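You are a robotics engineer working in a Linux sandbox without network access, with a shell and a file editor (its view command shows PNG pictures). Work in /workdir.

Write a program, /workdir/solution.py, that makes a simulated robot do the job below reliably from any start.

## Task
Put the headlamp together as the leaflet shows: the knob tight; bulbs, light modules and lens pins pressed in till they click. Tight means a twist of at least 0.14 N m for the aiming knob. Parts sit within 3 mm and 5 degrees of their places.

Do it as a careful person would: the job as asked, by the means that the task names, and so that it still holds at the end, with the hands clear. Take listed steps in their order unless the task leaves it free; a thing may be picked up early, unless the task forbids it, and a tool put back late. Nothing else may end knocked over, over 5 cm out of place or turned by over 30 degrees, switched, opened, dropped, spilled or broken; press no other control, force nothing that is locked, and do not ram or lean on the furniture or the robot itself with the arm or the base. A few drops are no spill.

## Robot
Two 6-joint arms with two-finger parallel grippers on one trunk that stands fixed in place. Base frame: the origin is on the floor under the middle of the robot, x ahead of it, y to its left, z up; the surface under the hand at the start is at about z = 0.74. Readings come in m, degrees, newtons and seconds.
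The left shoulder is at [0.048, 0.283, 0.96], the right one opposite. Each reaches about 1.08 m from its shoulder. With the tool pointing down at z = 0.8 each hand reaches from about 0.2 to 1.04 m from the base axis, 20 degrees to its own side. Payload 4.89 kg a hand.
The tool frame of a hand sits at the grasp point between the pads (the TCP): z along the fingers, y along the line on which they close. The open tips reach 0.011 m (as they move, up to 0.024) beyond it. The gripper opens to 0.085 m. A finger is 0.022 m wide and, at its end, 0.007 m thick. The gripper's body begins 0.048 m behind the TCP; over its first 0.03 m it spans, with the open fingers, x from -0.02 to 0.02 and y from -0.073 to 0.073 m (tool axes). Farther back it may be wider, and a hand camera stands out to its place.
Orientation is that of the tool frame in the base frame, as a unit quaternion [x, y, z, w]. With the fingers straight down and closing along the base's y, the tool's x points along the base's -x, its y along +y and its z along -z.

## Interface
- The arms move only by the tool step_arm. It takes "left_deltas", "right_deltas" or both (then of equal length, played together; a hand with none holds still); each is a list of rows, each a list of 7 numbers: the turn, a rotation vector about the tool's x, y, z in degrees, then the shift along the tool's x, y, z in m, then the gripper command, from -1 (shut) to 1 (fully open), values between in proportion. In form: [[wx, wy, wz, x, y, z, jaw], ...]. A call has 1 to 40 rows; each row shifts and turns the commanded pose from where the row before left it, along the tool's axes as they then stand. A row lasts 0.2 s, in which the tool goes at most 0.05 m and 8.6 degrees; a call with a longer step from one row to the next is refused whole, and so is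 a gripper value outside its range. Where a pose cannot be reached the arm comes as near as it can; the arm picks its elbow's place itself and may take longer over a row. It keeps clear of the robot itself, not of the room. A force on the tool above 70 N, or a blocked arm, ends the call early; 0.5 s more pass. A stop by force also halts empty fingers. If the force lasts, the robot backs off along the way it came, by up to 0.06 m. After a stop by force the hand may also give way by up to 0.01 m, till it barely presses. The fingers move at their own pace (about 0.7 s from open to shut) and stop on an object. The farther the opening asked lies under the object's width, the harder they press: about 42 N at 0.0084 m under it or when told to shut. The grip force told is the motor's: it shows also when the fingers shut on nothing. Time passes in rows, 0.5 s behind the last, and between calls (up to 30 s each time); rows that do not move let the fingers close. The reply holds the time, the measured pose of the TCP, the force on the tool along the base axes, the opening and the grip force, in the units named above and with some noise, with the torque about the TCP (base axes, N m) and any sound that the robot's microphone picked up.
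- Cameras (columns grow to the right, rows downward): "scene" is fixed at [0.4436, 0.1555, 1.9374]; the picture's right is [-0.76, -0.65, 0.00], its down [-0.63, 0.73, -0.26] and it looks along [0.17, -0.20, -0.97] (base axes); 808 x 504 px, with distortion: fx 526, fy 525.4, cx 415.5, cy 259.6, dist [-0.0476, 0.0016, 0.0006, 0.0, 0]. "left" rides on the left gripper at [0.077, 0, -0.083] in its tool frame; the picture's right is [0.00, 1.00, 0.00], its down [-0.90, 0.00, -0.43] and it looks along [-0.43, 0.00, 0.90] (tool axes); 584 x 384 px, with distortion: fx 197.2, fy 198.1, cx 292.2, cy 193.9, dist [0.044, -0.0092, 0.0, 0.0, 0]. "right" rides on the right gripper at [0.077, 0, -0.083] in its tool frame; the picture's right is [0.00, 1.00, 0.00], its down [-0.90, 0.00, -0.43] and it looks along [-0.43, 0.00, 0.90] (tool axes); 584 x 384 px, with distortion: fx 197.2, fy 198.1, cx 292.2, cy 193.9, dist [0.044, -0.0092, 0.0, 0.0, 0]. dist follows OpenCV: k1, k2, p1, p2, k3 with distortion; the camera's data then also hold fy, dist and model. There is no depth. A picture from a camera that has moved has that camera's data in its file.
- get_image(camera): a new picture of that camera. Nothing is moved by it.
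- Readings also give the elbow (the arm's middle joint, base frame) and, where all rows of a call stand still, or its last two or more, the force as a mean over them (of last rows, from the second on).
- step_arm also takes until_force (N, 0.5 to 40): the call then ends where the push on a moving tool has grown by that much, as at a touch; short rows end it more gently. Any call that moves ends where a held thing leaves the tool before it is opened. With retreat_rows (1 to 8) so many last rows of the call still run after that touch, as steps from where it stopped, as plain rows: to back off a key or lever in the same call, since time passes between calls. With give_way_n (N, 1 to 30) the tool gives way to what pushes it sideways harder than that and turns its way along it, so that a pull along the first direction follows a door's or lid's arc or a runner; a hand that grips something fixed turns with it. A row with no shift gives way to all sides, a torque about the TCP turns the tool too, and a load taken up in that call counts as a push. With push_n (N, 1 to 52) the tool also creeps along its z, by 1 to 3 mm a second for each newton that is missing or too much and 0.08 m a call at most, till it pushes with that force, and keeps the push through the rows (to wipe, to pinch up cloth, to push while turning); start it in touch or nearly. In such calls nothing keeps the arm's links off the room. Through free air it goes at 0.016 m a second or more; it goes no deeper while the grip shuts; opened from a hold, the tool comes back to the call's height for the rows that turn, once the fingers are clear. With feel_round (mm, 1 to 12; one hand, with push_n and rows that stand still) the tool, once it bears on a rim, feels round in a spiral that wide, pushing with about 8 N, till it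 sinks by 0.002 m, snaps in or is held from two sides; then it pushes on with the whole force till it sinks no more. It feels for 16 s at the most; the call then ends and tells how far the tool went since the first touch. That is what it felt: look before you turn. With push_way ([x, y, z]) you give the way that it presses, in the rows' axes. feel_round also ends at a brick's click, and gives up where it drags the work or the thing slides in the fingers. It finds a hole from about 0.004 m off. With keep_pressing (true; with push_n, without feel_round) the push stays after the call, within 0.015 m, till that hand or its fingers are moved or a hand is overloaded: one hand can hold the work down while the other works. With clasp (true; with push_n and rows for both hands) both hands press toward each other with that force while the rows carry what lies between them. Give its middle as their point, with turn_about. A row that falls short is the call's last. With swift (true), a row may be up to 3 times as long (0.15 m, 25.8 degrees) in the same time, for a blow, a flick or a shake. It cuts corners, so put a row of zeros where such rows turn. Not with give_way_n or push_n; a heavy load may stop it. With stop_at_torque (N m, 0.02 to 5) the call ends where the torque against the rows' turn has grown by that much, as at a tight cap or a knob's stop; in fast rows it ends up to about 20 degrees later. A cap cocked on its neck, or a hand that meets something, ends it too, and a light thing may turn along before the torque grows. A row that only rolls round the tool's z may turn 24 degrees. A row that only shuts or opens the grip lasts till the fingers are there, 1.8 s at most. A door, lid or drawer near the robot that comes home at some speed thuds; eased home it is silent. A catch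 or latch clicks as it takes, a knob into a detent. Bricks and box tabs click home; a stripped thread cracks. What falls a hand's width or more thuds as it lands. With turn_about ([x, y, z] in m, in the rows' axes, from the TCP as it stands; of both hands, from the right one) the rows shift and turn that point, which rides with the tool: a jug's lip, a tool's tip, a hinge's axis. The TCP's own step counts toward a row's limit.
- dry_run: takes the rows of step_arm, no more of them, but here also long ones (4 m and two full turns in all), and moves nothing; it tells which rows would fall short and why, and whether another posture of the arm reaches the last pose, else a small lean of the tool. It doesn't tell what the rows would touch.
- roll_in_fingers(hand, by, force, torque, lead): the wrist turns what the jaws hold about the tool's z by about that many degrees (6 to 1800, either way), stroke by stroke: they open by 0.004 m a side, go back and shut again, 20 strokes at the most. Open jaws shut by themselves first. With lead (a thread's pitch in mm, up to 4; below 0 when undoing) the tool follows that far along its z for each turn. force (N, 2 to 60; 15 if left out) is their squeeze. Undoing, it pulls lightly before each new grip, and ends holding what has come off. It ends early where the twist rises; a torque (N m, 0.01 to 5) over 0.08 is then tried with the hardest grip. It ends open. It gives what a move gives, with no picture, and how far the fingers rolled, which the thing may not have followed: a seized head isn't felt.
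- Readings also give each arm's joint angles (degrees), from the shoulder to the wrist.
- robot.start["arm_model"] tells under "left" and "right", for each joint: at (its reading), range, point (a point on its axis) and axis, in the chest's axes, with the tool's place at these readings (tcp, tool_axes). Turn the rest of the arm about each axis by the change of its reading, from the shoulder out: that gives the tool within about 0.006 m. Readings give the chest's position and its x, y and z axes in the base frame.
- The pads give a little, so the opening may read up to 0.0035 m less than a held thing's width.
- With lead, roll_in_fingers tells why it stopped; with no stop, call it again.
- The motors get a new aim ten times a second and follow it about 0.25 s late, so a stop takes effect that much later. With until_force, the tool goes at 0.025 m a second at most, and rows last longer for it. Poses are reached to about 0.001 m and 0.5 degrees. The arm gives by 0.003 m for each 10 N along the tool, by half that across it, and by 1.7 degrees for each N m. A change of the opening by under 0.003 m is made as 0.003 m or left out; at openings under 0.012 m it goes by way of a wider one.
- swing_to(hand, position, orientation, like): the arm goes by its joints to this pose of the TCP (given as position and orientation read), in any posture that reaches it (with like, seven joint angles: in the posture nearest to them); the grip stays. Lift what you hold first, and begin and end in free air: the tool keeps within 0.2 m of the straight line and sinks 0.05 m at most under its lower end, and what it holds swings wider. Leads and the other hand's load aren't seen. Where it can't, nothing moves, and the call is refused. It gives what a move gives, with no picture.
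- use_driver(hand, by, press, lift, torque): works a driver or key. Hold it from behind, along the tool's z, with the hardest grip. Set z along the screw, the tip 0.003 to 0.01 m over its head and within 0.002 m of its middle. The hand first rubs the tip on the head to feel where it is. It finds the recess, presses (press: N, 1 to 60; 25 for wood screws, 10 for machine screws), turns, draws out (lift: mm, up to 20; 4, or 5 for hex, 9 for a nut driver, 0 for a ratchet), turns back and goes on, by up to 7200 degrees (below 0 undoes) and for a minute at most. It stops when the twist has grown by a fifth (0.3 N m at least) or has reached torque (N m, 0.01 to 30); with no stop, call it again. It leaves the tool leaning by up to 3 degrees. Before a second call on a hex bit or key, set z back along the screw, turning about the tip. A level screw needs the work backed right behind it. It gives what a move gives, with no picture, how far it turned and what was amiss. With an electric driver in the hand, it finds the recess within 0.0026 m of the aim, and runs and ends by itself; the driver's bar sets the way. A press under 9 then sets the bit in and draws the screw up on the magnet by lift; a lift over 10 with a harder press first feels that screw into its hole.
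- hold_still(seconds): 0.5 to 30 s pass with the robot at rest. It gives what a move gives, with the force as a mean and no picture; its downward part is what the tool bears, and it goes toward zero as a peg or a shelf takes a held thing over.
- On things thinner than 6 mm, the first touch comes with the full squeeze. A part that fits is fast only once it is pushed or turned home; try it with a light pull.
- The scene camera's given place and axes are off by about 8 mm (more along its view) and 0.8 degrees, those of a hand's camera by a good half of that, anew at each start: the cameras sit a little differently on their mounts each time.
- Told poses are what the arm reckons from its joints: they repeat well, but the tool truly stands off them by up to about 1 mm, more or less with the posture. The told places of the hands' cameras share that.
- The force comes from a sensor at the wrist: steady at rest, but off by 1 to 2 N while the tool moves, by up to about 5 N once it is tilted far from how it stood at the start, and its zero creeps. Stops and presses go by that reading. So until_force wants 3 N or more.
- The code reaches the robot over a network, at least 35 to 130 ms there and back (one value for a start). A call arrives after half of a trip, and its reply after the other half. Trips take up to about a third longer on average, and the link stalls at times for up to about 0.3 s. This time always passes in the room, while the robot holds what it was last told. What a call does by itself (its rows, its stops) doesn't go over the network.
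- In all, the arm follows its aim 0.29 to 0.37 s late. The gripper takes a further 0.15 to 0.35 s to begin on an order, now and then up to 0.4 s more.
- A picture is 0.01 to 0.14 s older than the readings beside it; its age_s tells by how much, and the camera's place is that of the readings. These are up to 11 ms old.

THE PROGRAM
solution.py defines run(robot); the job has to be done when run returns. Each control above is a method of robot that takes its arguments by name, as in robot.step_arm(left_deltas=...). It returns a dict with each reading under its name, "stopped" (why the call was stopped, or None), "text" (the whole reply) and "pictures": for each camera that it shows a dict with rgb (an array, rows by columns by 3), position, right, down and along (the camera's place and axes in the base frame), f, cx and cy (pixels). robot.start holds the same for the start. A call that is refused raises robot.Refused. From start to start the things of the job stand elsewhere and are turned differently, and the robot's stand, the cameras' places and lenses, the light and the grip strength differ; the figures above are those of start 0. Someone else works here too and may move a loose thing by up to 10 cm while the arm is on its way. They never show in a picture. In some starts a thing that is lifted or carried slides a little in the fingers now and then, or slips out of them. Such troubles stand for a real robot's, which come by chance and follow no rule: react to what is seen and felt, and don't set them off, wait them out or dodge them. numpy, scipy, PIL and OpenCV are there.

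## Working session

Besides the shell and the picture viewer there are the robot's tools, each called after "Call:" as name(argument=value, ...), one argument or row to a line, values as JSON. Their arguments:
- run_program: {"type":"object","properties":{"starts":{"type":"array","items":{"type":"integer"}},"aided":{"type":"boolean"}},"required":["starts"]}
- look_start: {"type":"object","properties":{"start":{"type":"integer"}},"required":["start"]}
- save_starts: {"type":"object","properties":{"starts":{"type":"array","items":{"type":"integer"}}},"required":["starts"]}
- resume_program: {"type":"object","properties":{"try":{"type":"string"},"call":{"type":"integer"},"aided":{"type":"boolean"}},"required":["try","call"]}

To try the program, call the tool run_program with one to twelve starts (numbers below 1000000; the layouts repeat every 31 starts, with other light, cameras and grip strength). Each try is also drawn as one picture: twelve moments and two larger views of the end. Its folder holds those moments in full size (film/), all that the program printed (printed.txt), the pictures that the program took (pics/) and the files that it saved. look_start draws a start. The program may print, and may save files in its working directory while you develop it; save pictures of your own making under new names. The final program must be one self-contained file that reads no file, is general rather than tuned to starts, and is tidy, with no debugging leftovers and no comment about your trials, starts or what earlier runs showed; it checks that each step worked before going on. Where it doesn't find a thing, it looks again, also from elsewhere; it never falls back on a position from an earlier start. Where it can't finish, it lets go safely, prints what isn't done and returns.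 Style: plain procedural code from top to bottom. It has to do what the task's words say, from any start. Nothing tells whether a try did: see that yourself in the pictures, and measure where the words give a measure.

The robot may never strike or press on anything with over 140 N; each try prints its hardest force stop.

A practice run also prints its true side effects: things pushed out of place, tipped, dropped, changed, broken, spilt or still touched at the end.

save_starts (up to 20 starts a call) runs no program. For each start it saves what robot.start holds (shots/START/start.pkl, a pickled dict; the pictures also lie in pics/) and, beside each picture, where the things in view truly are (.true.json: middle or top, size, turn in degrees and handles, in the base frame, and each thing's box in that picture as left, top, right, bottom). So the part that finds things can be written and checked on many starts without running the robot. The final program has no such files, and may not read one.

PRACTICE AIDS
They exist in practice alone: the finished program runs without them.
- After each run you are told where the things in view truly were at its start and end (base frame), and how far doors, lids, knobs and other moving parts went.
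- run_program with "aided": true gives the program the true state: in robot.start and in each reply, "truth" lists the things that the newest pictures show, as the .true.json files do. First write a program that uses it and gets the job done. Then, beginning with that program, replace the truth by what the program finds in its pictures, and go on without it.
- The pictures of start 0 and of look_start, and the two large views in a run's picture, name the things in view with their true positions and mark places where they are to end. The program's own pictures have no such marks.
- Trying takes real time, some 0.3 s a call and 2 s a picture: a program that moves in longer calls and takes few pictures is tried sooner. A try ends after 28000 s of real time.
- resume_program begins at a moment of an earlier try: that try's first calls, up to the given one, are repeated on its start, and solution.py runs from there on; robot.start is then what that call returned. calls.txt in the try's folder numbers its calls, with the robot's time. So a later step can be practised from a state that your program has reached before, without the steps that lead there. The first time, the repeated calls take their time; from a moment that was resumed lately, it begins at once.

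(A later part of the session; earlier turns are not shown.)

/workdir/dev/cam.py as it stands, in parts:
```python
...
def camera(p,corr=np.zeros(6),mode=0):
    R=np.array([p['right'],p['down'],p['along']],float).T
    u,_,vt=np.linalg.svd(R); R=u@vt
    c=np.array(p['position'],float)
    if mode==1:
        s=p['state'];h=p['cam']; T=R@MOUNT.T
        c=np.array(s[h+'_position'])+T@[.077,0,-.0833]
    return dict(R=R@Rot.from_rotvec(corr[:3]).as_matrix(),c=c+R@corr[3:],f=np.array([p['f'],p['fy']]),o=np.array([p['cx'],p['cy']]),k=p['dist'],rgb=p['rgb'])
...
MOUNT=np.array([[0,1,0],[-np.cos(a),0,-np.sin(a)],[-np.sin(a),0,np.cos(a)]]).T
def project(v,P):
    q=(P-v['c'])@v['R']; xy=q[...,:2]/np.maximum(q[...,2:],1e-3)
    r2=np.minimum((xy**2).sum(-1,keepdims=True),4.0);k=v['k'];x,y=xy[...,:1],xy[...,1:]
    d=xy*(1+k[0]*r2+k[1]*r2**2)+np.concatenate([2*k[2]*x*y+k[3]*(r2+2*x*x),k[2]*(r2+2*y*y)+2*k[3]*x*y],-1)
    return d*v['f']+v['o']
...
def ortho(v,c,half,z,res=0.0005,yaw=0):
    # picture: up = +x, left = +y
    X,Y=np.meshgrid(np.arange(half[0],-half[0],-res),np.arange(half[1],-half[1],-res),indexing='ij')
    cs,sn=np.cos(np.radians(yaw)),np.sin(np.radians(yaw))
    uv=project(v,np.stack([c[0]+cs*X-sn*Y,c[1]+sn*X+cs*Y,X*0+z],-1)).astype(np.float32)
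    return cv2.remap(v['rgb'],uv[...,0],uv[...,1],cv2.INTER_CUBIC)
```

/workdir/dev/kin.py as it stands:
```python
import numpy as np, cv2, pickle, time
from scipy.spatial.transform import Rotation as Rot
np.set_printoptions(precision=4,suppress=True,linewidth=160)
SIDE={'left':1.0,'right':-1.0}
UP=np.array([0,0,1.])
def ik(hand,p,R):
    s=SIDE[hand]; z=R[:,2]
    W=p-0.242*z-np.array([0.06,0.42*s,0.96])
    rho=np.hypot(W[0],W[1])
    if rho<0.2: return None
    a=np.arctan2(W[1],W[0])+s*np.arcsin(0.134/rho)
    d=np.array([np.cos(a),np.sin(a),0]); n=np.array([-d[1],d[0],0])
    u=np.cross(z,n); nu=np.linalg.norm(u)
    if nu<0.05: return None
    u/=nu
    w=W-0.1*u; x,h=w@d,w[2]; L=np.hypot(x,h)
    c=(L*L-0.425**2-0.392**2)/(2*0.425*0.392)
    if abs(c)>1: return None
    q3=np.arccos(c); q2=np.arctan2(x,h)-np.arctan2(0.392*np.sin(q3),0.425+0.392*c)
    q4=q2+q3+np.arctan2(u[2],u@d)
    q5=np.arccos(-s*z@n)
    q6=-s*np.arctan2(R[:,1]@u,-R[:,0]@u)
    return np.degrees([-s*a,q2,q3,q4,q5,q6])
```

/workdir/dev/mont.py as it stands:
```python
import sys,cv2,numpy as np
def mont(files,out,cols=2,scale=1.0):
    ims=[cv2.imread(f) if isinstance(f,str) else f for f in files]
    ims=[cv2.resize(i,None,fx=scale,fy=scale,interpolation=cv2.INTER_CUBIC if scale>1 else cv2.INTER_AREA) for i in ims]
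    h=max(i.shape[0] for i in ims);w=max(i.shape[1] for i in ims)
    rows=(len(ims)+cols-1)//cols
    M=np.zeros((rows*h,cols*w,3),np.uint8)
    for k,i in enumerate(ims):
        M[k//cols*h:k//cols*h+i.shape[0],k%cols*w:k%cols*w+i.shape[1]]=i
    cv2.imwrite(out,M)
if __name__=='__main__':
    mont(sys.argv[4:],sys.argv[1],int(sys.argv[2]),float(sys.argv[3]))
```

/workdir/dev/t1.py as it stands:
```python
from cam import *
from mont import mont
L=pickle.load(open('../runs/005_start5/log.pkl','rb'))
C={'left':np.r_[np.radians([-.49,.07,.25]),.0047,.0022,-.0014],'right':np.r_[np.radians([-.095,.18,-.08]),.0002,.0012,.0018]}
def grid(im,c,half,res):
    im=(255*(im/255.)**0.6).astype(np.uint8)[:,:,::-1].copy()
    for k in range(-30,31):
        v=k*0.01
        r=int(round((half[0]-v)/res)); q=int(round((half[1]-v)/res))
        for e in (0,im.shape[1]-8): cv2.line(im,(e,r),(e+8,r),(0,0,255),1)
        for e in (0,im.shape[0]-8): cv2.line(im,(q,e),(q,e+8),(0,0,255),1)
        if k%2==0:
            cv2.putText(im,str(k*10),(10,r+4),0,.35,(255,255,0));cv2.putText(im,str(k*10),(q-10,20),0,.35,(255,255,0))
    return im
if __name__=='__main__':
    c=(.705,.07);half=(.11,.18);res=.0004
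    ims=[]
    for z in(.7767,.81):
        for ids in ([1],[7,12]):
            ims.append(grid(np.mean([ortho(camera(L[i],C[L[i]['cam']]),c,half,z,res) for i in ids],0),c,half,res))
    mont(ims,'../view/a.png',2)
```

View /workdir/view/a.png

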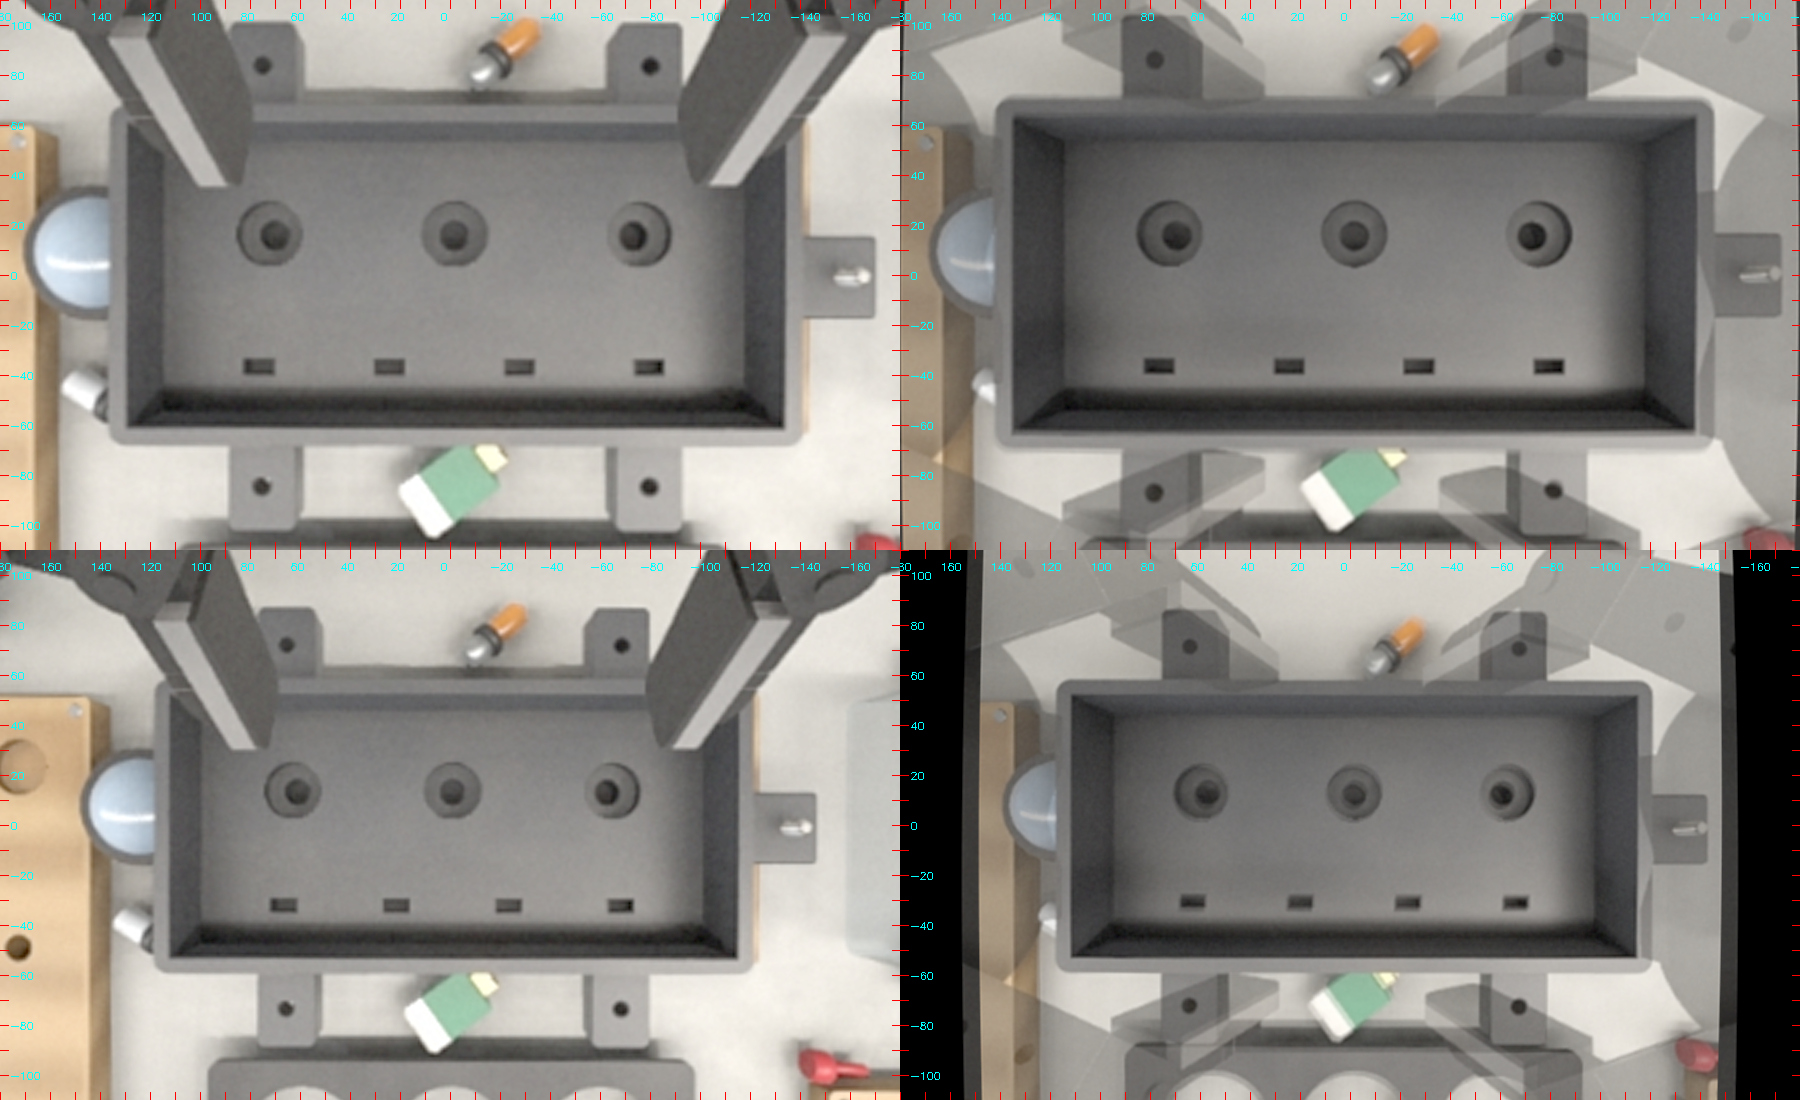

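```bash
cd /workdir/dev; cat > eng.py <<'E'
from cam import *
def frame(p=(0,0,0),R=np.eye(3)):
    T=np.eye(4);T[:3,:3]=R;T[:3,3]=p;return T
def spin(axis,deg): return Rot.from_euler(axis,deg,degrees=True).as_matrix()
def carry(T,P): return P@T[:3,:3].T+T[:3,3]
def box(x,y,z0,z1,a,b,kind='solid'): return ('box',kind,*(np.array([x,y,z0,z1,a/2,b/2])/1000))
def cone(x,y,z0,z1,a,b=None,kind='solid'): return ('cone',kind,*(np.array([x,y,z0,z1,a/2,(a if b is None else b)/2])/1000))
def depth(shape,P):
    d=np.full(P.shape[:-1],1.0)
    for form,kind,x,y,z0,z1,a,b in shape:
        X,Y,Z=P[...,0]-x,P[...,1]-y,P[...,2]
        if form=='box': e=np.maximum(abs(X)-a,abs(Y)-b)
        else: e=(np.hypot(X,Y)-a-(b-a)*np.clip((Z-z0)/(z1-z0),0,1))*(z1-z0)/np.hypot(z1-z0,b-a)
        over=0.001*(kind=='hole')
        e=np.maximum(e,np.maximum(z0-over-Z,Z-z1-over))
        d=np.maximum(d,-e) if kind=='hole' else np.minimum(d,e)
    return d
def contour(shape,eye,counts=None,step=0.003):
    P,T,N=[],[],[]
    it=iter(counts) if counts else None
    def cnt(n):
        n=next(it) if it else n; N.append(n); return n
    def line(p,q):
        p,q=np.array(p),np.array(q);n=cnt(max(1,int(np.linalg.norm(q-p)/step)))
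        P.append(p+(np.arange(n)[:,None]+.5)/n*(q-p));T.append(np.tile((q-p)/np.linalg.norm(q-p),(n,1)))
    for form,kind,x,y,z0,z1,a,b in shape:
        if form=='box':
            c=[(x-a,y-b),(x+a,y-b),(x+a,y+b),(x-a,y+b)]
            for i in range(4):
                for z in(z0,z1): line((*c[i-1],z),(*c[i],z))
                line((*c[i],z0),(*c[i],z1))
        else:
            for r,z in((a,z0),(b,z1)):
                n=cnt(max(12,int(6.28*r/step)));t=(np.arange(n)+.5)*2*np.pi/n
                P.append(np.c_[x+r*np.cos(t),y+r*np.sin(t),z+0*t]);T.append(np.c_[-np.sin(t),np.cos(t),0*t])
            if kind!='hole':
                c=(a+(b-a)*(eye[2]-z0)/(z1-z0))/np.hypot(eye[0]-x,eye[1]-y)
                for s in(-1,1):
                    t=np.arctan2(eye[1]-y,eye[0]-x)+s*np.arccos(np.clip(c,-1,1));e=np.array([np.cos(t),np.sin(t)])
                    line((*([x,y]+a*e),z0),(*([x,y]+b*e),z1))
                    if abs(c)>1: T[-1]=T[-1]*0
    return np.concatenate(P),np.concatenate(T),N
STEPS=np.array([.0015,.003,.005,.008,.012,.017,.023,.03,.038,.047,.058,.07,.085])
def visible(shape,P,T,eye):
    d=eye-P;d/=np.linalg.norm(d,axis=1,keepdims=True)
    ok=(depth(shape,P[:,None]+STEPS[:,None]*d[:,None]).min(1)>-0.0001)&(abs(depth(shape,P))<0.0003)&(abs(T).sum(1)>0)
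    return ok
def reach(w): return np.sqrt(0.0575**2-(w/2-0.0055)**2)-0.033
def own_mask(p,v):
    m=np.zeros(p['rgb'].shape[:2],np.uint8)
    w=p['state'][p['cam']+'_opening'];e=reach(w)
    u=dict(v,R=MOUNT,c=np.array([.077,0,-.0833]))
    for s in(-1,1):
        for y0,y1,z0,z1,x in[(w/2-.006,w/2+.014,e-.04,e+.006,.016),(w/2-.006,.07,-.07,e-.034,.024)]:
            c=np.array([[a,s*b,cc] for a in(-x,x) for b in(y0,y1) for cc in(z0,z1)])
            cv2.fillConvexPoly(m,cv2.convexHull(project(u,c).astype(np.int32)),1)
    m[335:]=1
    return m
def prepare(p):
    g=(p['rgb']/255.).astype(np.float32)
    return cv2.GaussianBlur(np.sqrt(g+0.01),(0,0),0.7)
def find_edges(img,mask,uv,n,span):
    s=np.arange(-span-1,span+1.01,.5)
    t=np.c_[-n[:,1],n[:,0]]
    prof=0
    for k in(-1,0,1):
        q=(uv[:,None]+s[:,None]*n[:,None]+k*.8*t[:,None]).astype(np.float32)
        prof=prof+cv2.remap(img,q[...,0],q[...,1],cv2.INTER_CUBIC)**2/3
    g=np.linalg.norm(prof[:,2:]-prof[:,:-2],axis=2);rel=g/np.sqrt(np.linalg.norm(prof[:,1:-1],axis=2));s=s[1:-1]
    peak=(g[:,1:-1]>=g[:,:-2])&(g[:,1:-1]>g[:,2:])
    w=np.minimum(rel[:,1:-1],.08)*peak*np.exp(-.5*(s[1:-1]/(.6*span))**2)
    i=w.argmax(1)+1;a=np.arange(len(uv))
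    off=s[i]+.25*(g[a,i-1]-g[a,i+1])/np.minimum(g[a,i-1]-2*g[a,i]+g[a,i+1],-1e-9)
    h,wd=mask.shape;iu=np.round(uv).astype(int)
    ok=(iu[:,0]>3)&(iu[:,0]<wd-4)&(iu[:,1]>3)&(iu[:,1]<h-4)
    ok&=mask[np.clip(iu[:,1],0,h-1),np.clip(iu[:,0],0,wd-1)]==0
    return np.clip(off,-span,span),np.clip((rel[a,i]-.012)/.03,0,1)*(w.max(1)>0)*ok
def draw(v,shape,T,im=None,scale=3,col=(0,255,0),crop=None):
    if im is None: im=cv2.resize((255*(v['rgb']/255.)**.7).astype(np.uint8)[:,:,::-1],None,fx=scale,fy=scale,interpolation=cv2.INTER_CUBIC)
    eye=carry(np.linalg.inv(T),v['c']);P,Tn,_=contour(shape,eye,step=.002);ok=visible(shape,P,Tn,eye)
    for u in (project(v,carry(T,P[ok]))+.5)*scale-.5: cv2.circle(im,tuple(int(round(a)) for a in u),0,col,-1) if abs(u).max()<1e4 else 0
    return im
def geomfit(pics,build,par,free,corr,fitcorr=(),spans=(4,3,2,1.5,1.5),mode=0,step=.003,verbose=True):
    """build(par)-> list of (shape,T)"""
    imgs=[prepare(p) for p in pics]
    par=dict(par);corr={k:v.copy() for k,v in corr.items()}
    def unpack(x):
        q=dict(par);c=dict(corr)
        for i,k in enumerate(free): q[k]=par[k]+x[i]
        for j,h in enumerate(fitcorr): c[h]=corr[h]+x[len(free)+6*j:len(free)+6*j+6]*np.r_[[.002]*3,[.001]*3]
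        return q,c
    for span in spans:
        obs=[]
        for p,img in zip(pics,imgs):
            v=camera(p,corr[p['cam']],mode);m=own_mask(p,v)
            for k,(shape,T) in enumerate(build(par)):
                eye=carry(np.linalg.inv(T),v['c']);P,Tn,N=contour(shape,eye,step=step);ok=np.flatnonzero(visible(shape,P,Tn,eye))
                if len(ok)==0: continue
                uv=project(v,carry(T,P[ok]));t=project(v,carry(T,P[ok]+.001*Tn[ok]))-uv;t/=np.linalg.norm(t,axis=1,keepdims=True)+1e-9;n=np.c_[t[:,1],-t[:,0]]
                off,w=find_edges(img,m,uv,n,span);g=(w>0)&((carry(T,P[ok])-v['c'])@v['R'][:,2]>.03)
                if g.sum(): obs.append((p,k,eye,N,ok[g],n[g],(n*uv).sum(1)[g]+off[g],w[g]))
        def r(x):
            q,c=unpack(x);B=build(q);o=[]
            for p,k,eye,N,ok,n,tg,w in obs:
                o.append((project(camera(p,c[p['cam']],mode),carry(B[k][1],contour(B[k][0],eye,N)[0][ok]))*n).sum(1)-tg)
            return np.concatenate(o)
        W=np.concatenate([o[-1] for o in obs]);nx=len(free)+6*len(fitcorr)
        r0=r(np.zeros(nx));J=np.array([(r(np.eye(nx)[i]*.05)-r0)/.05 for i in range(nx)]).T
        x=np.zeros(nx)
        for it in range(10):
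            e=r0+J@x;w=W/(1+(e/(span/5))**2);H=J.T@(J*w[:,None])+np.eye(nx)*.05;x=x-np.linalg.solve(H,J.T@(w*e)+.05*x)
        par,corr=unpack(x)
    sd=np.sqrt(np.diag(np.linalg.inv(H)))*.5
    if verbose:
        print('n',len(e),'med',np.median(abs(e)).round(3),' '.join(f'{k}={par[k]:.2f}'+(f'(±{sd[i]:.1f})' if sd[i]>.1 else '') for i,k in enumerate(free)))
        for h in fitcorr: print(h,np.degrees(corr[h][:3]),corr[h][3:]*1000)
    return par,corr
E
cat > g1.py <<'E'
from eng import *
from t1 import L,C
from mont import mont
par=dict(X=705,Y=68.5,Z=740,yaw=0,ox=122,oy=246,ix=110,iy=234,rim=63,fl=36.7,bx=16,by=74,bd=26,bz=29,sd=11.5,mx=-36,my=26,mw=12.4,mt=6,ex=76,ey=70,ew=24,el=30,ecx=76,ez=58,ez0=38,pd=6.5,kx=0,ky=-138,kw=30,kl=30,kz=50,sy=-142,sdia=6,sz=65,px=140,py=296,pcy=-13,pz=8,cl=50,cz=24,cx=136)
def build(q):
    g=type('G',(),q)
    s=[box(0,g.pcy,0,g.pz,g.px,g.py),box(0,0,g.pz,g.rim,g.ox,g.oy),box(0,0,g.fl,g.rim,g.ix,g.iy,'hole'),box(0,g.ky,g.pz,g.kz,g.kw,g.kl),cone(0,g.sy,g.kz,g.sz,g.sdia),box(0,0,g.pz,g.cz,g.cx,g.cl)]
    s=s[:2]+s[3:]+[s[2]]
    for y in(-g.by,0,g.by): s+=[cone(g.bx,y,g.bz,g.fl,g.bd,kind='hole'),cone(g.bx,y,g.bz-14,g.bz,g.sd,kind='hole')]
    for k in(-3,-1,1,3): s.append(box(g.mx,k*g.my,g.fl-12,g.fl,g.mt,g.mw,'hole'))
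    for a in(-1,1):
        for b in(-1,1): s+=[box(a*g.ecx,b*g.ey,g.ez0,g.ez,g.el,g.ew),cone(a*g.ex,b*g.ey,g.ez0,g.ez,g.pd,kind='hole')]
    return [(s,frame(np.array([g.X,g.Y,g.Z])/1000,spin('z',g.yaw)))]
if __name__=='__main__':
    pics=[p for p in L if p['tag']=='housing']
    free=[k for k in par if k not in('Z','kx')]
    par,C=geomfit(pics,build,par,free,C,(),spans=(5,4,3))
    p0,C0=geomfit(pics,build,par,free,C,('left','right'),spans=(3,2,1.5,1.5))
    p1,C1=geomfit(pics,build,p0,free,C0,('left','right'),spans=(1.5,1.5),mode=1)
    pickle.dump((p0,C0),open('g1.pkl','wb'))
    mont([draw(camera(L[i],C0[L[i]['cam']]),*build(p0)[0])[150:800,400:1350] for i in(5,8,13,37)],'../view/a.png',2)
E
time python3 g1.py
```

```text
n 16133 med 0.295 X=704.59 Y=68.63 yaw=-0.08 ox=119.69 oy=243.40 ix=107.66 iy=231.27 rim=66.86 fl=37.01 bx=17.53 by=73.80 bd=28.09 bz=27.75(±0.1) sd=14.30(±0.1) mx=-36.64 my=26.27 mw=12.08(±0.1) mt=7.60 ex=75.85 ey=69.88 ew=23.57 el=31.15(±0.1) ecx=75.91 ez=60.71 ez0=45.13 pd=6.52 ky=-141.04 kw=31.33 kl=35.87(±0.2) kz=50.31 sy=-145.94 sdia=5.11 sz=61.36(±0.1) px=139.20 py=293.37(±0.1) pcy=-12.88 pz=8.19 cl=48.67(±0.2) cz=28.98(±0.2) cx=137.30(±0.1)
n 15362 med 0.207 X=704.58 Y=68.62 yaw=-0.04 ox=120.01 oy=244.01 ix=107.90 iy=231.85 rim=66.99 fl=37.12 bx=17.75 by=73.86 bd=28.26 bz=27.68(±0.1) sd=14.01(±0.1) mx=-36.79 my=26.68 mw=10.21(±0.2) mt=7.72 ex=76.00 ey=70.03 ew=23.62 el=30.70 ecx=76.36 ez=60.93 ez0=45.30 pd=6.56 ky=-141.48 kw=31.63 kl=36.71(±0.2) kz=49.91 sy=-146.69 sdia=5.04 sz=60.62(±0.1) px=139.74 py=292.85(±0.2) pcy=-13.08 pz=8.59 cl=48.69(±0.3) cz=29.15(±0.3) cx=137.64(±0.2)
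left [-0.5188  0.0648  0.1798] [ 4.901   2.1357 -1.9341]
right [-0.2601  0.0153 -0.1173] [ 0.9312 -0.6861  0.2606]
n 15589 med 0.226 X=704.38 Y=69.57 yaw=0.00 ox=119.98 oy=243.91 ix=107.90 iy=231.75 rim=66.66 fl=36.78 bx=17.82 by=73.82 bd=28.22 bz=27.32(±0.1) sd=13.95(±0.1) mx=-36.80 my=26.84 mw=9.20(±0.1) mt=7.69 ex=75.97 ey=69.98 ew=23.61 el=30.78 ecx=76.25 ez=60.67 ez0=45.03 pd=6.54 ky=-141.41 kw=31.42 kl=36.70(±0.2) kz=49.56 sy=-146.69 sdia=4.38 sz=61.02(±0.2) px=139.57 py=292.76(±0.2) pcy=-13.24 pz=8.01 cl=49.10(±0.3) cz=28.40(±0.3) cx=137.44(±0.2)
left [-0.5536  0.0348  0.1397] [ 5.0961  2.0367 -1.5019]
right [-0.2475 -0.2855 -0.2774] [2.0788 0.3536 1.1316]/workdir/dev/eng.py:69: RuntimeWarning: divide by zero encountered in divide
  g=np.linalg.norm(prof[:,2:]-prof[:,:-2],axis=2);rel=g/np.sqrt(np.linalg.norm(prof[:,1:-1],axis=2));s=s[1:-1]
/workdir/dev/eng.py:69: RuntimeWarning: invalid value encountered in divide
  g=np.linalg.norm(prof[:,2:]-prof[:,:-2],axis=2);rel=g/np.sqrt(np.linalg.norm(prof[:,1:-1],axis=2));s=s[1:-1]

real	0m30.050s
user	0m30.746s
sys	0m0.250s
```

View /workdir/view/a.png

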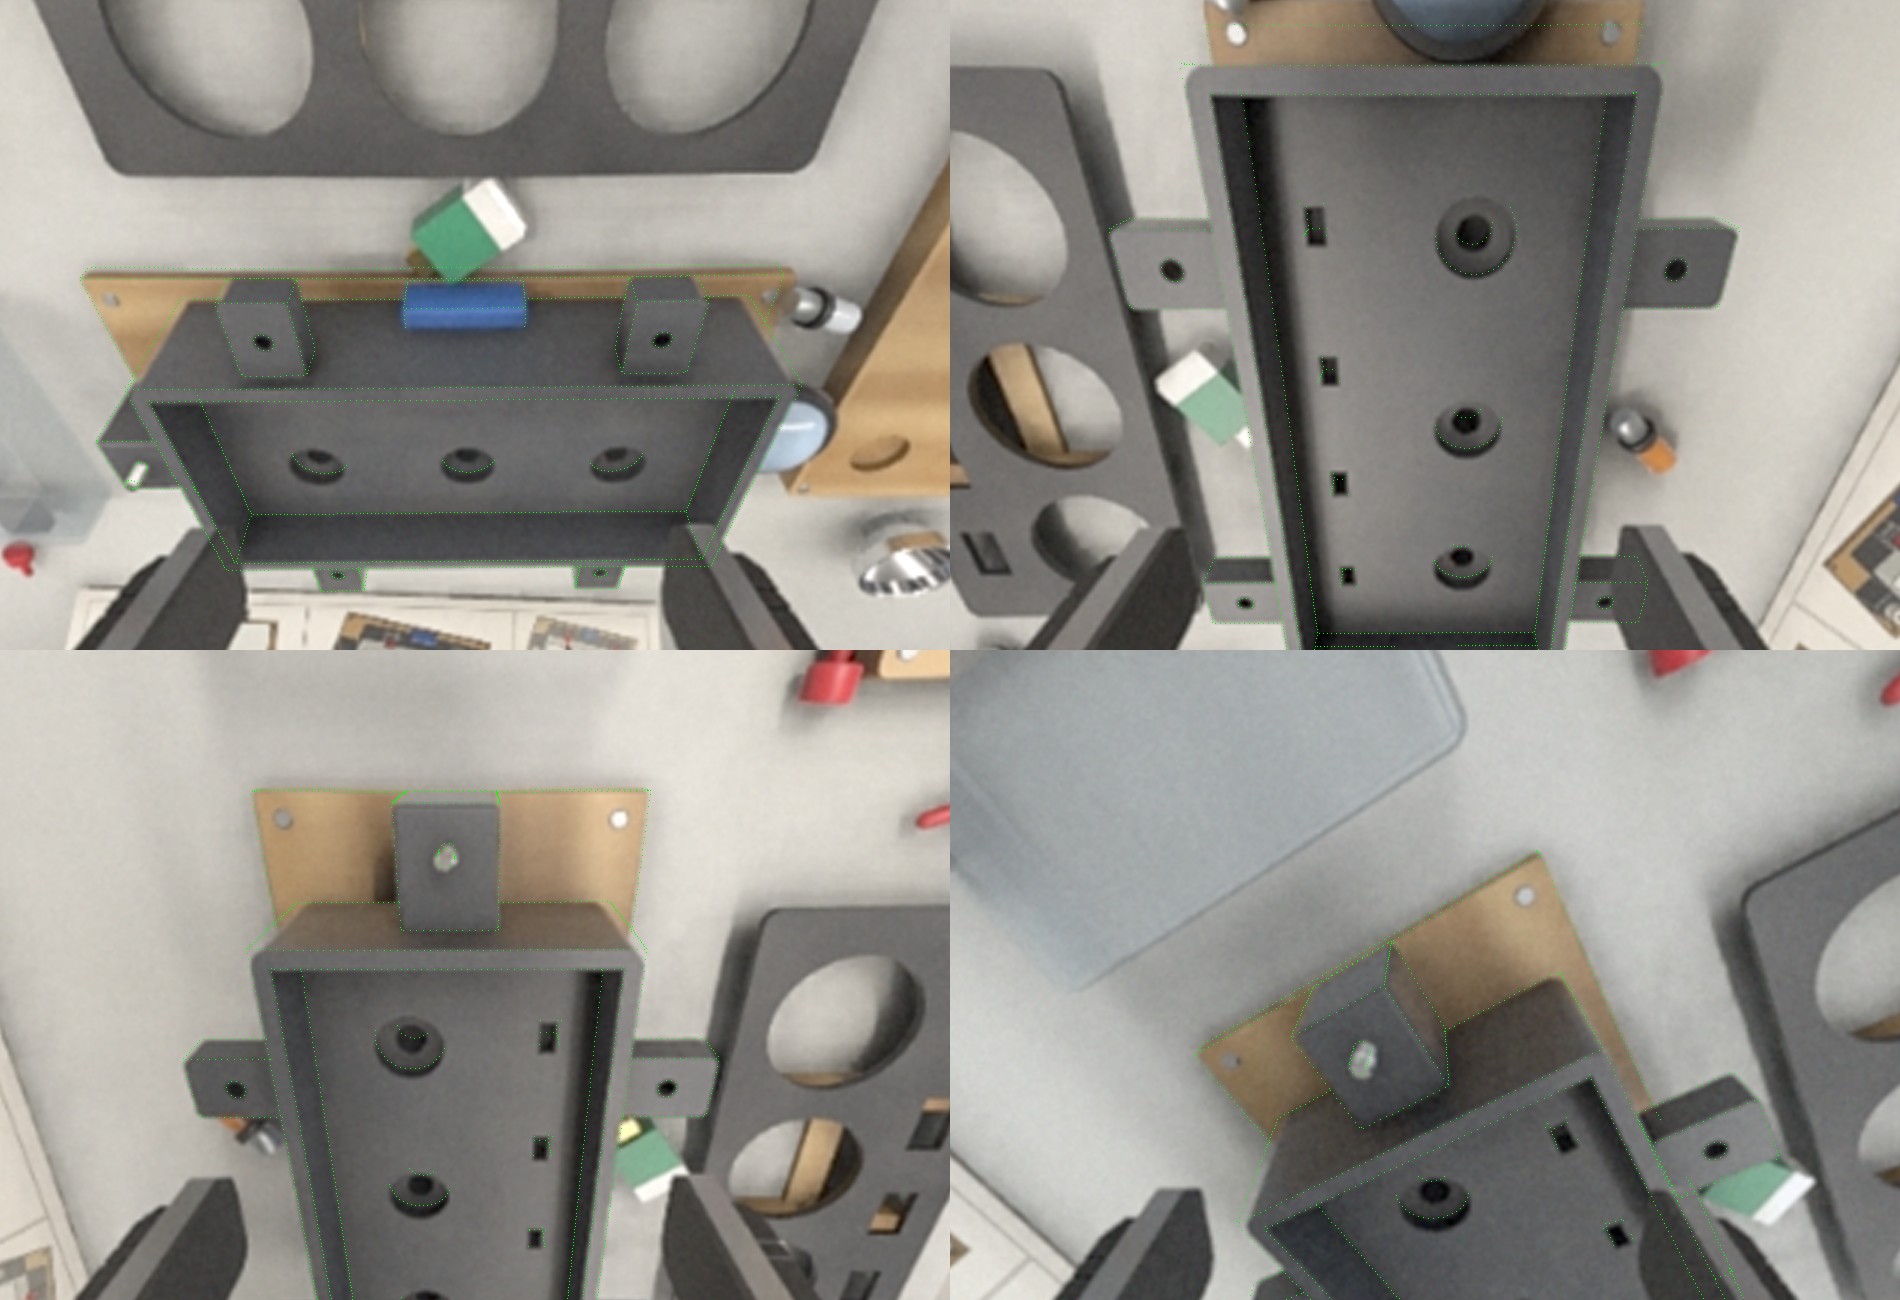

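```bash
cd /workdir/dev; sed -i 's/np.sqrt(np.linalg.norm(prof\[:,1:-1\],axis=2))/np.sqrt(np.linalg.norm(prof[:,1:-1],axis=2)+1e-4)/' eng.py; cat > t2.py <<'E'
from eng import *
from t1 import L,grid
from mont import mont
import g1
for h in('left','right'):
    D=[]
    for p in L:
        if p['cam']==h:
            D.append(np.r_[(camera(p,mode=0)['c']-camera(p,mode=1)['c'])*1000])
    D=np.array(D);print(h,D.mean(0),D.std(0))
p0,C=pickle.load(open('g1.pkl','rb'))
p0.update(my=27,mw=13.6,mt=7.6,sd=12.6,sdia=6,sz=62)
pics=[p for p in L if p['tag']=='housing']
p0,C=geomfit(pics,g1.build,p0,[k for k in p0 if k not in('Z','kx')],C,('left','right'),spans=(1.5,1.2))
pickle.dump((p0,C),open('g1.pkl','wb'))
def o(i,c,half,z,res=.0005): return grid(ortho(camera(L[i],C[L[i]['cam']]),c,half,z,res),c,half,res)
O=np.array([.7046,.0686])
mont([o(20,O+[-.08,.29],(.16,.16),.758),o(16,O+[-.175,0],(.1,.16),.759,.0004),o(33,O+[-.2,-.32],(.1,.16),.758,.0004),o(25,O+[0,-.325],(.11,.16),.787,.0004)],'../view/a.png',2)
E
python3 t2.py
```

```text
left [ 0.2937 -0.9064 -0.0268] [0.181  0.1749 0.1581]
right [-0.1077  0.372   0.0661] [0.1831 0.243  0.1473]
n 14745 med 0.202 X=704.58 Y=68.61 yaw=-0.03 ox=120.03 oy=244.03 ix=107.90 iy=231.89 rim=67.00 fl=37.15 bx=17.81 by=73.86 bd=28.36 bz=27.66(±0.1) sd=13.95(±0.1) mx=-36.91 my=27.08 mw=14.65(±0.2) mt=8.58(±0.1) ex=76.01 ey=70.03 ew=23.65 el=30.67 ecx=76.41 ez=60.94 ez0=45.33 pd=6.58 ky=-141.49 kw=31.71 kl=36.85(±0.2) kz=49.84 sy=-146.75(±0.1) sdia=5.29(±0.1) sz=62.49(±0.2) px=139.93 py=292.80(±0.2) pcy=-13.05 pz=8.71 cl=48.63(±0.3) cz=29.11(±0.3) cx=137.64(±0.2)
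left [-0.524   0.0703  0.1777] [ 4.8792  2.1261 -1.9642]
right [-0.2697  0.0104 -0.1241] [ 0.9615 -0.7314  0.2296]
```

View /workdir/view/a.png

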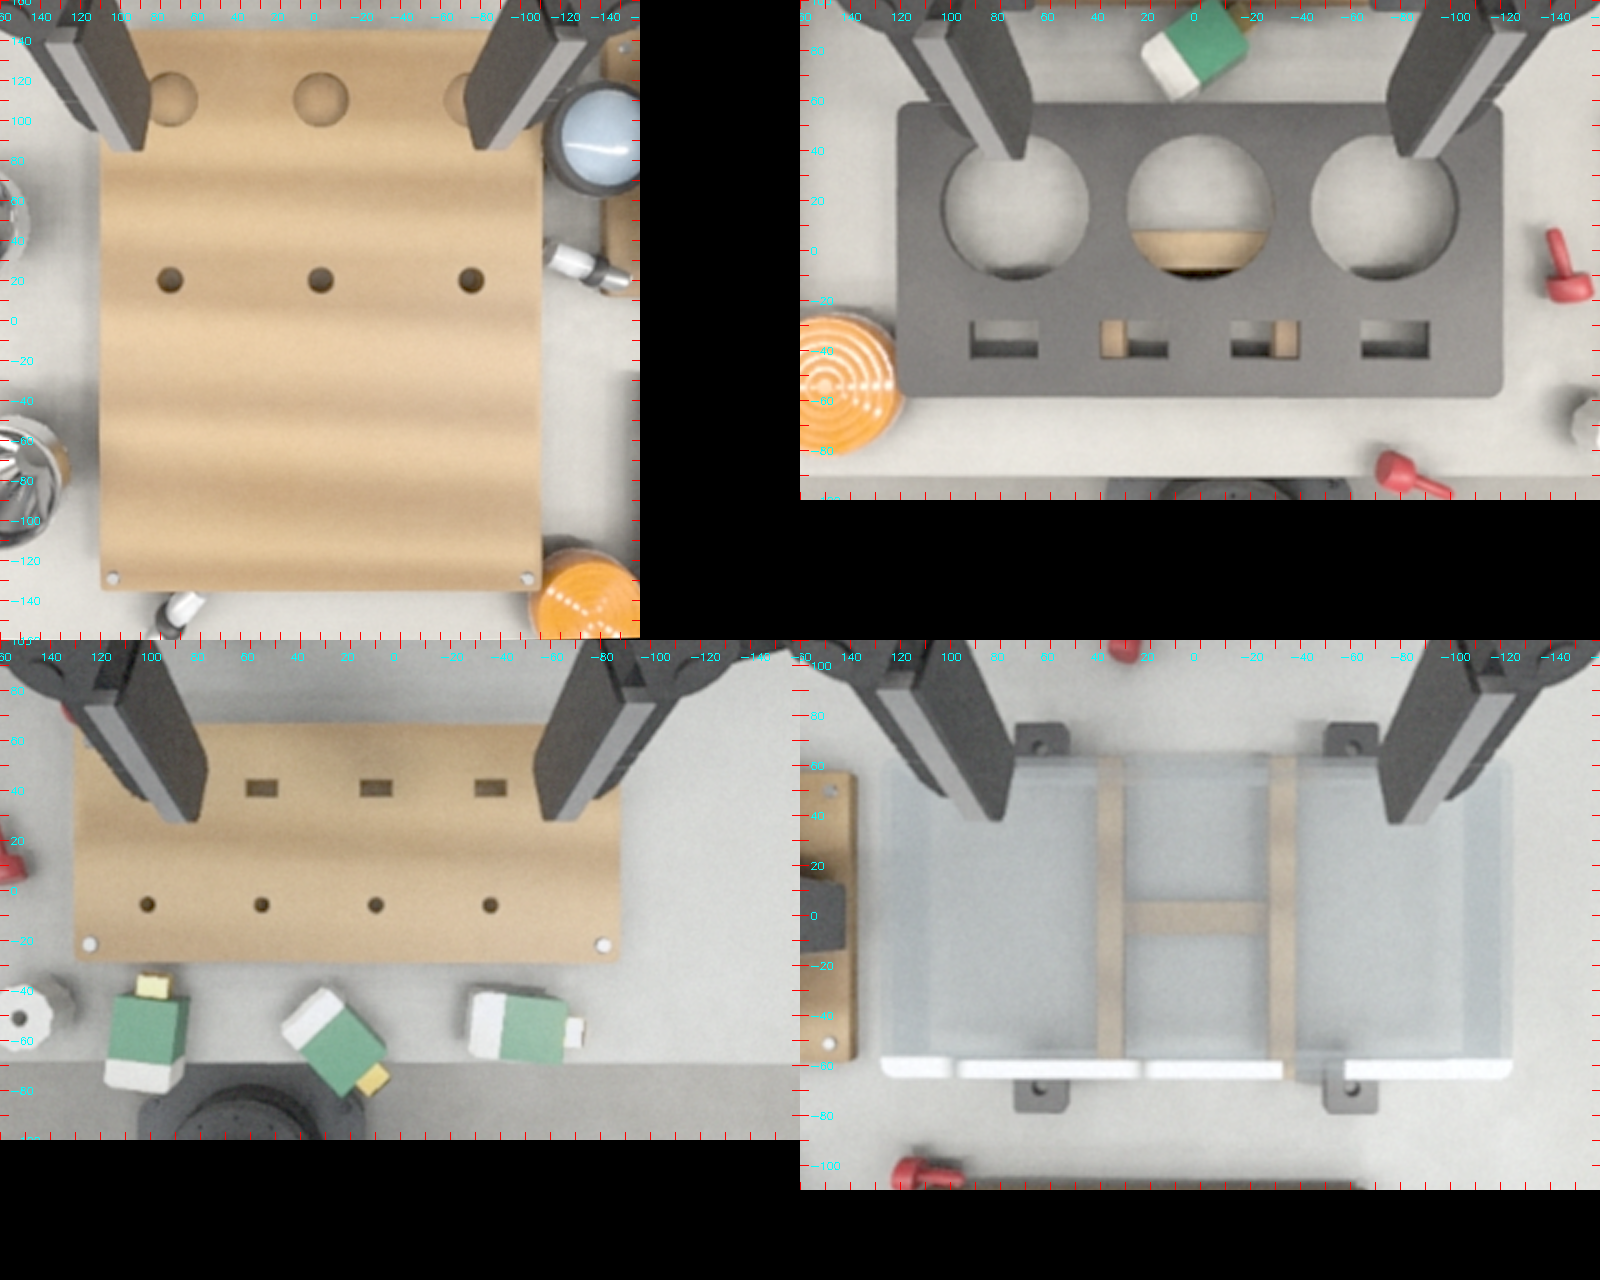

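```bash
cd /workdir/dev; cat > g2.py <<'E'
from eng import *
from t1 import L,grid
from mont import mont
p0,C=pickle.load(open('g1.pkl','rb'))
B=frame(np.array([p0['X'],p0['Y'],740])/1000,spin('z',p0['yaw']))
def G(q): return type('G',(),q)
def lb(q):
    g=G(q);s=[box(g.x,g.y,0,g.z,g.a,g.b)]
    for k in(-1,0,1): s+=[cone(g.hx,g.hy+k*g.p,g.z-10,g.z,g.d,kind='hole'),cone(g.sx,g.hy+k*g.p,g.z-6,g.z,g.D,kind='hole')]
    return [(s,B)]
q1,_=geomfit([p for p in L if p['tag']=='lboard'],lb,d:=dict(x=-75,y=290,z=18,a=280,b=220,hx=-60,hy=290,p=75,d=13,sx=30,D=28),list(d),C,spans=(4,3,2,1.2))
def rb(q):
    g=G(q);s=[box(g.x,g.y,0,g.z,g.a,g.b)]
    for k in(-1.5,-.5,.5,1.5): s+=[cone(g.hx,g.hy+k*g.p,g.z-10,g.z,g.d,kind='hole'),box(g.sx,g.sy+k*g.p,g.z-8,g.z,g.t,g.w,'hole')]
    return [(s,B)]
q2,_=geomfit([p for p in L if p['tag']=='rboard'],rb,d:=dict(x=-181,y=-298,z=14,a=98,b=228,hx=-206,hy=-288,p=48,d=6.6,sx=-158,sy=-288,t=7,w=13),list(d),C,spans=(4,3,2,1.2))
def mk(q):
    g=G(q);s=[box(0,0,-2.5,2.5,g.a,g.b)]
    for k in(-1,0,1): s+=[cone(g.hx,k*g.p,-2.5,2.5,g.d,kind='hole')]
    for k in(-3,-1,1,3): s+=[box(g.sx,k*g.sp,-2.5,2.5,g.t,g.w,'hole')]
    return [(s,B@frame(np.array([g.x,g.y,g.z])/1000,spin('z',g.yaw)))]
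q3,_=geomfit([p for p in L if p['tag']=='mask'],mk,d:=dict(x=-175,y=0,z=16.5,yaw=0,a=118,b=242,hx=18,p=74,d=59,sx=-36,sp=26,t=15,w=27),list(d),C,spans=(4,3,2,1.2))
def ln(q):
    g=G(q);s=[box(0,0,g.z0,g.z1,g.a,g.b)]
    e=[]
    for a in(-1,1):
        for b in(-1,1): e+=[box(a*g.ecx,b*g.ey,g.e0,g.e1,g.el,g.ew),cone(a*g.ex,b*g.ey,g.e0,g.e1,g.pd,kind='hole')]
    T=B@frame(np.array([g.x,g.y,0])/1000,spin('z',g.yaw))
    r=[box(0,s_*g.ry,0,14,g.rl,g.rw) for s_ in(-1,1)]+[box(0,0,0,g.cz,g.cw,60)]
    return [(s,T),(e,T),(r,T)]
q4,_=geomfit([p for p in L if p['tag']=='lens'],ln,d:=dict(x=0,y=-325,yaw=0,z0=14,z1=47,a=128,b=252,ecx=76,ey=70,e0=14,e1=20,el=24,ew=24,ex=76,pd=6.6,ry=39,rl=140,rw=12,cz=8,cw=14),list(d),C,spans=(4,3,2,1.2))
def dr(i,Bd):
    im=None
    for s,T in Bd: im=draw(camera(L[i],C[L[i]['cam']]),s,T,im)
    return im[100:800,400:1350]
mont([dr(26,ln(q4)),dr(29,ln(q4)),dr(34,rb(q2)),dr(17,mk(q3))],'../view/a.png',2)
O=np.array([.7046,.0686])
def o(i,c,half,z,res=.0005): return grid(ortho(camera(L[i],C[L[i]['cam']]),c,half,z,res),c,half,res)
mont([o(i,O+[-.036,0],(.012,.09),.777,.00012) for i in(2,3,7,9,4)],'../view/b.png',1)
E
python3 g2.py
```

```text
n 1661 med 0.161 x=-74.89 y=289.89 z=18.87 a=279.82 b=219.80 hx=-59.97 hy=289.85 p=74.97 d=13.18 sx=29.92 D=28.01
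n 1098 med 0.39 x=-179.81 y=-298.83 z=14.59(±0.1) a=97.85 b=222.57(±0.2) hx=-205.10 hy=-287.56 p=46.49 d=6.23(±0.1) sx=-156.85 sy=-287.50(±0.1) t=7.64(±0.2) w=14.23(±0.2)
n 2554 med 0.172 x=-174.80 y=0.10 z=16.91 yaw=-0.00 a=118.22 b=242.47(±0.1) hx=17.06 p=74.15 d=59.40 sx=-36.00 sp=26.05 t=15.41 w=27.47
n 5009 med 0.454 x=0.16 y=-323.60 yaw=-0.18 z0=12.88(±0.3) z1=45.84 a=129.20 b=254.62(±0.1) ecx=76.70 ey=70.81 e0=12.84(±0.1) e1=19.95 el=24.07(±0.1) ew=23.91(±0.1) ex=76.70 pd=7.27(±0.1) ry=40.55 rl=143.85(±0.2) rw=12.84 cz=3.49(±0.2) cw=15.36(±0.1)
```

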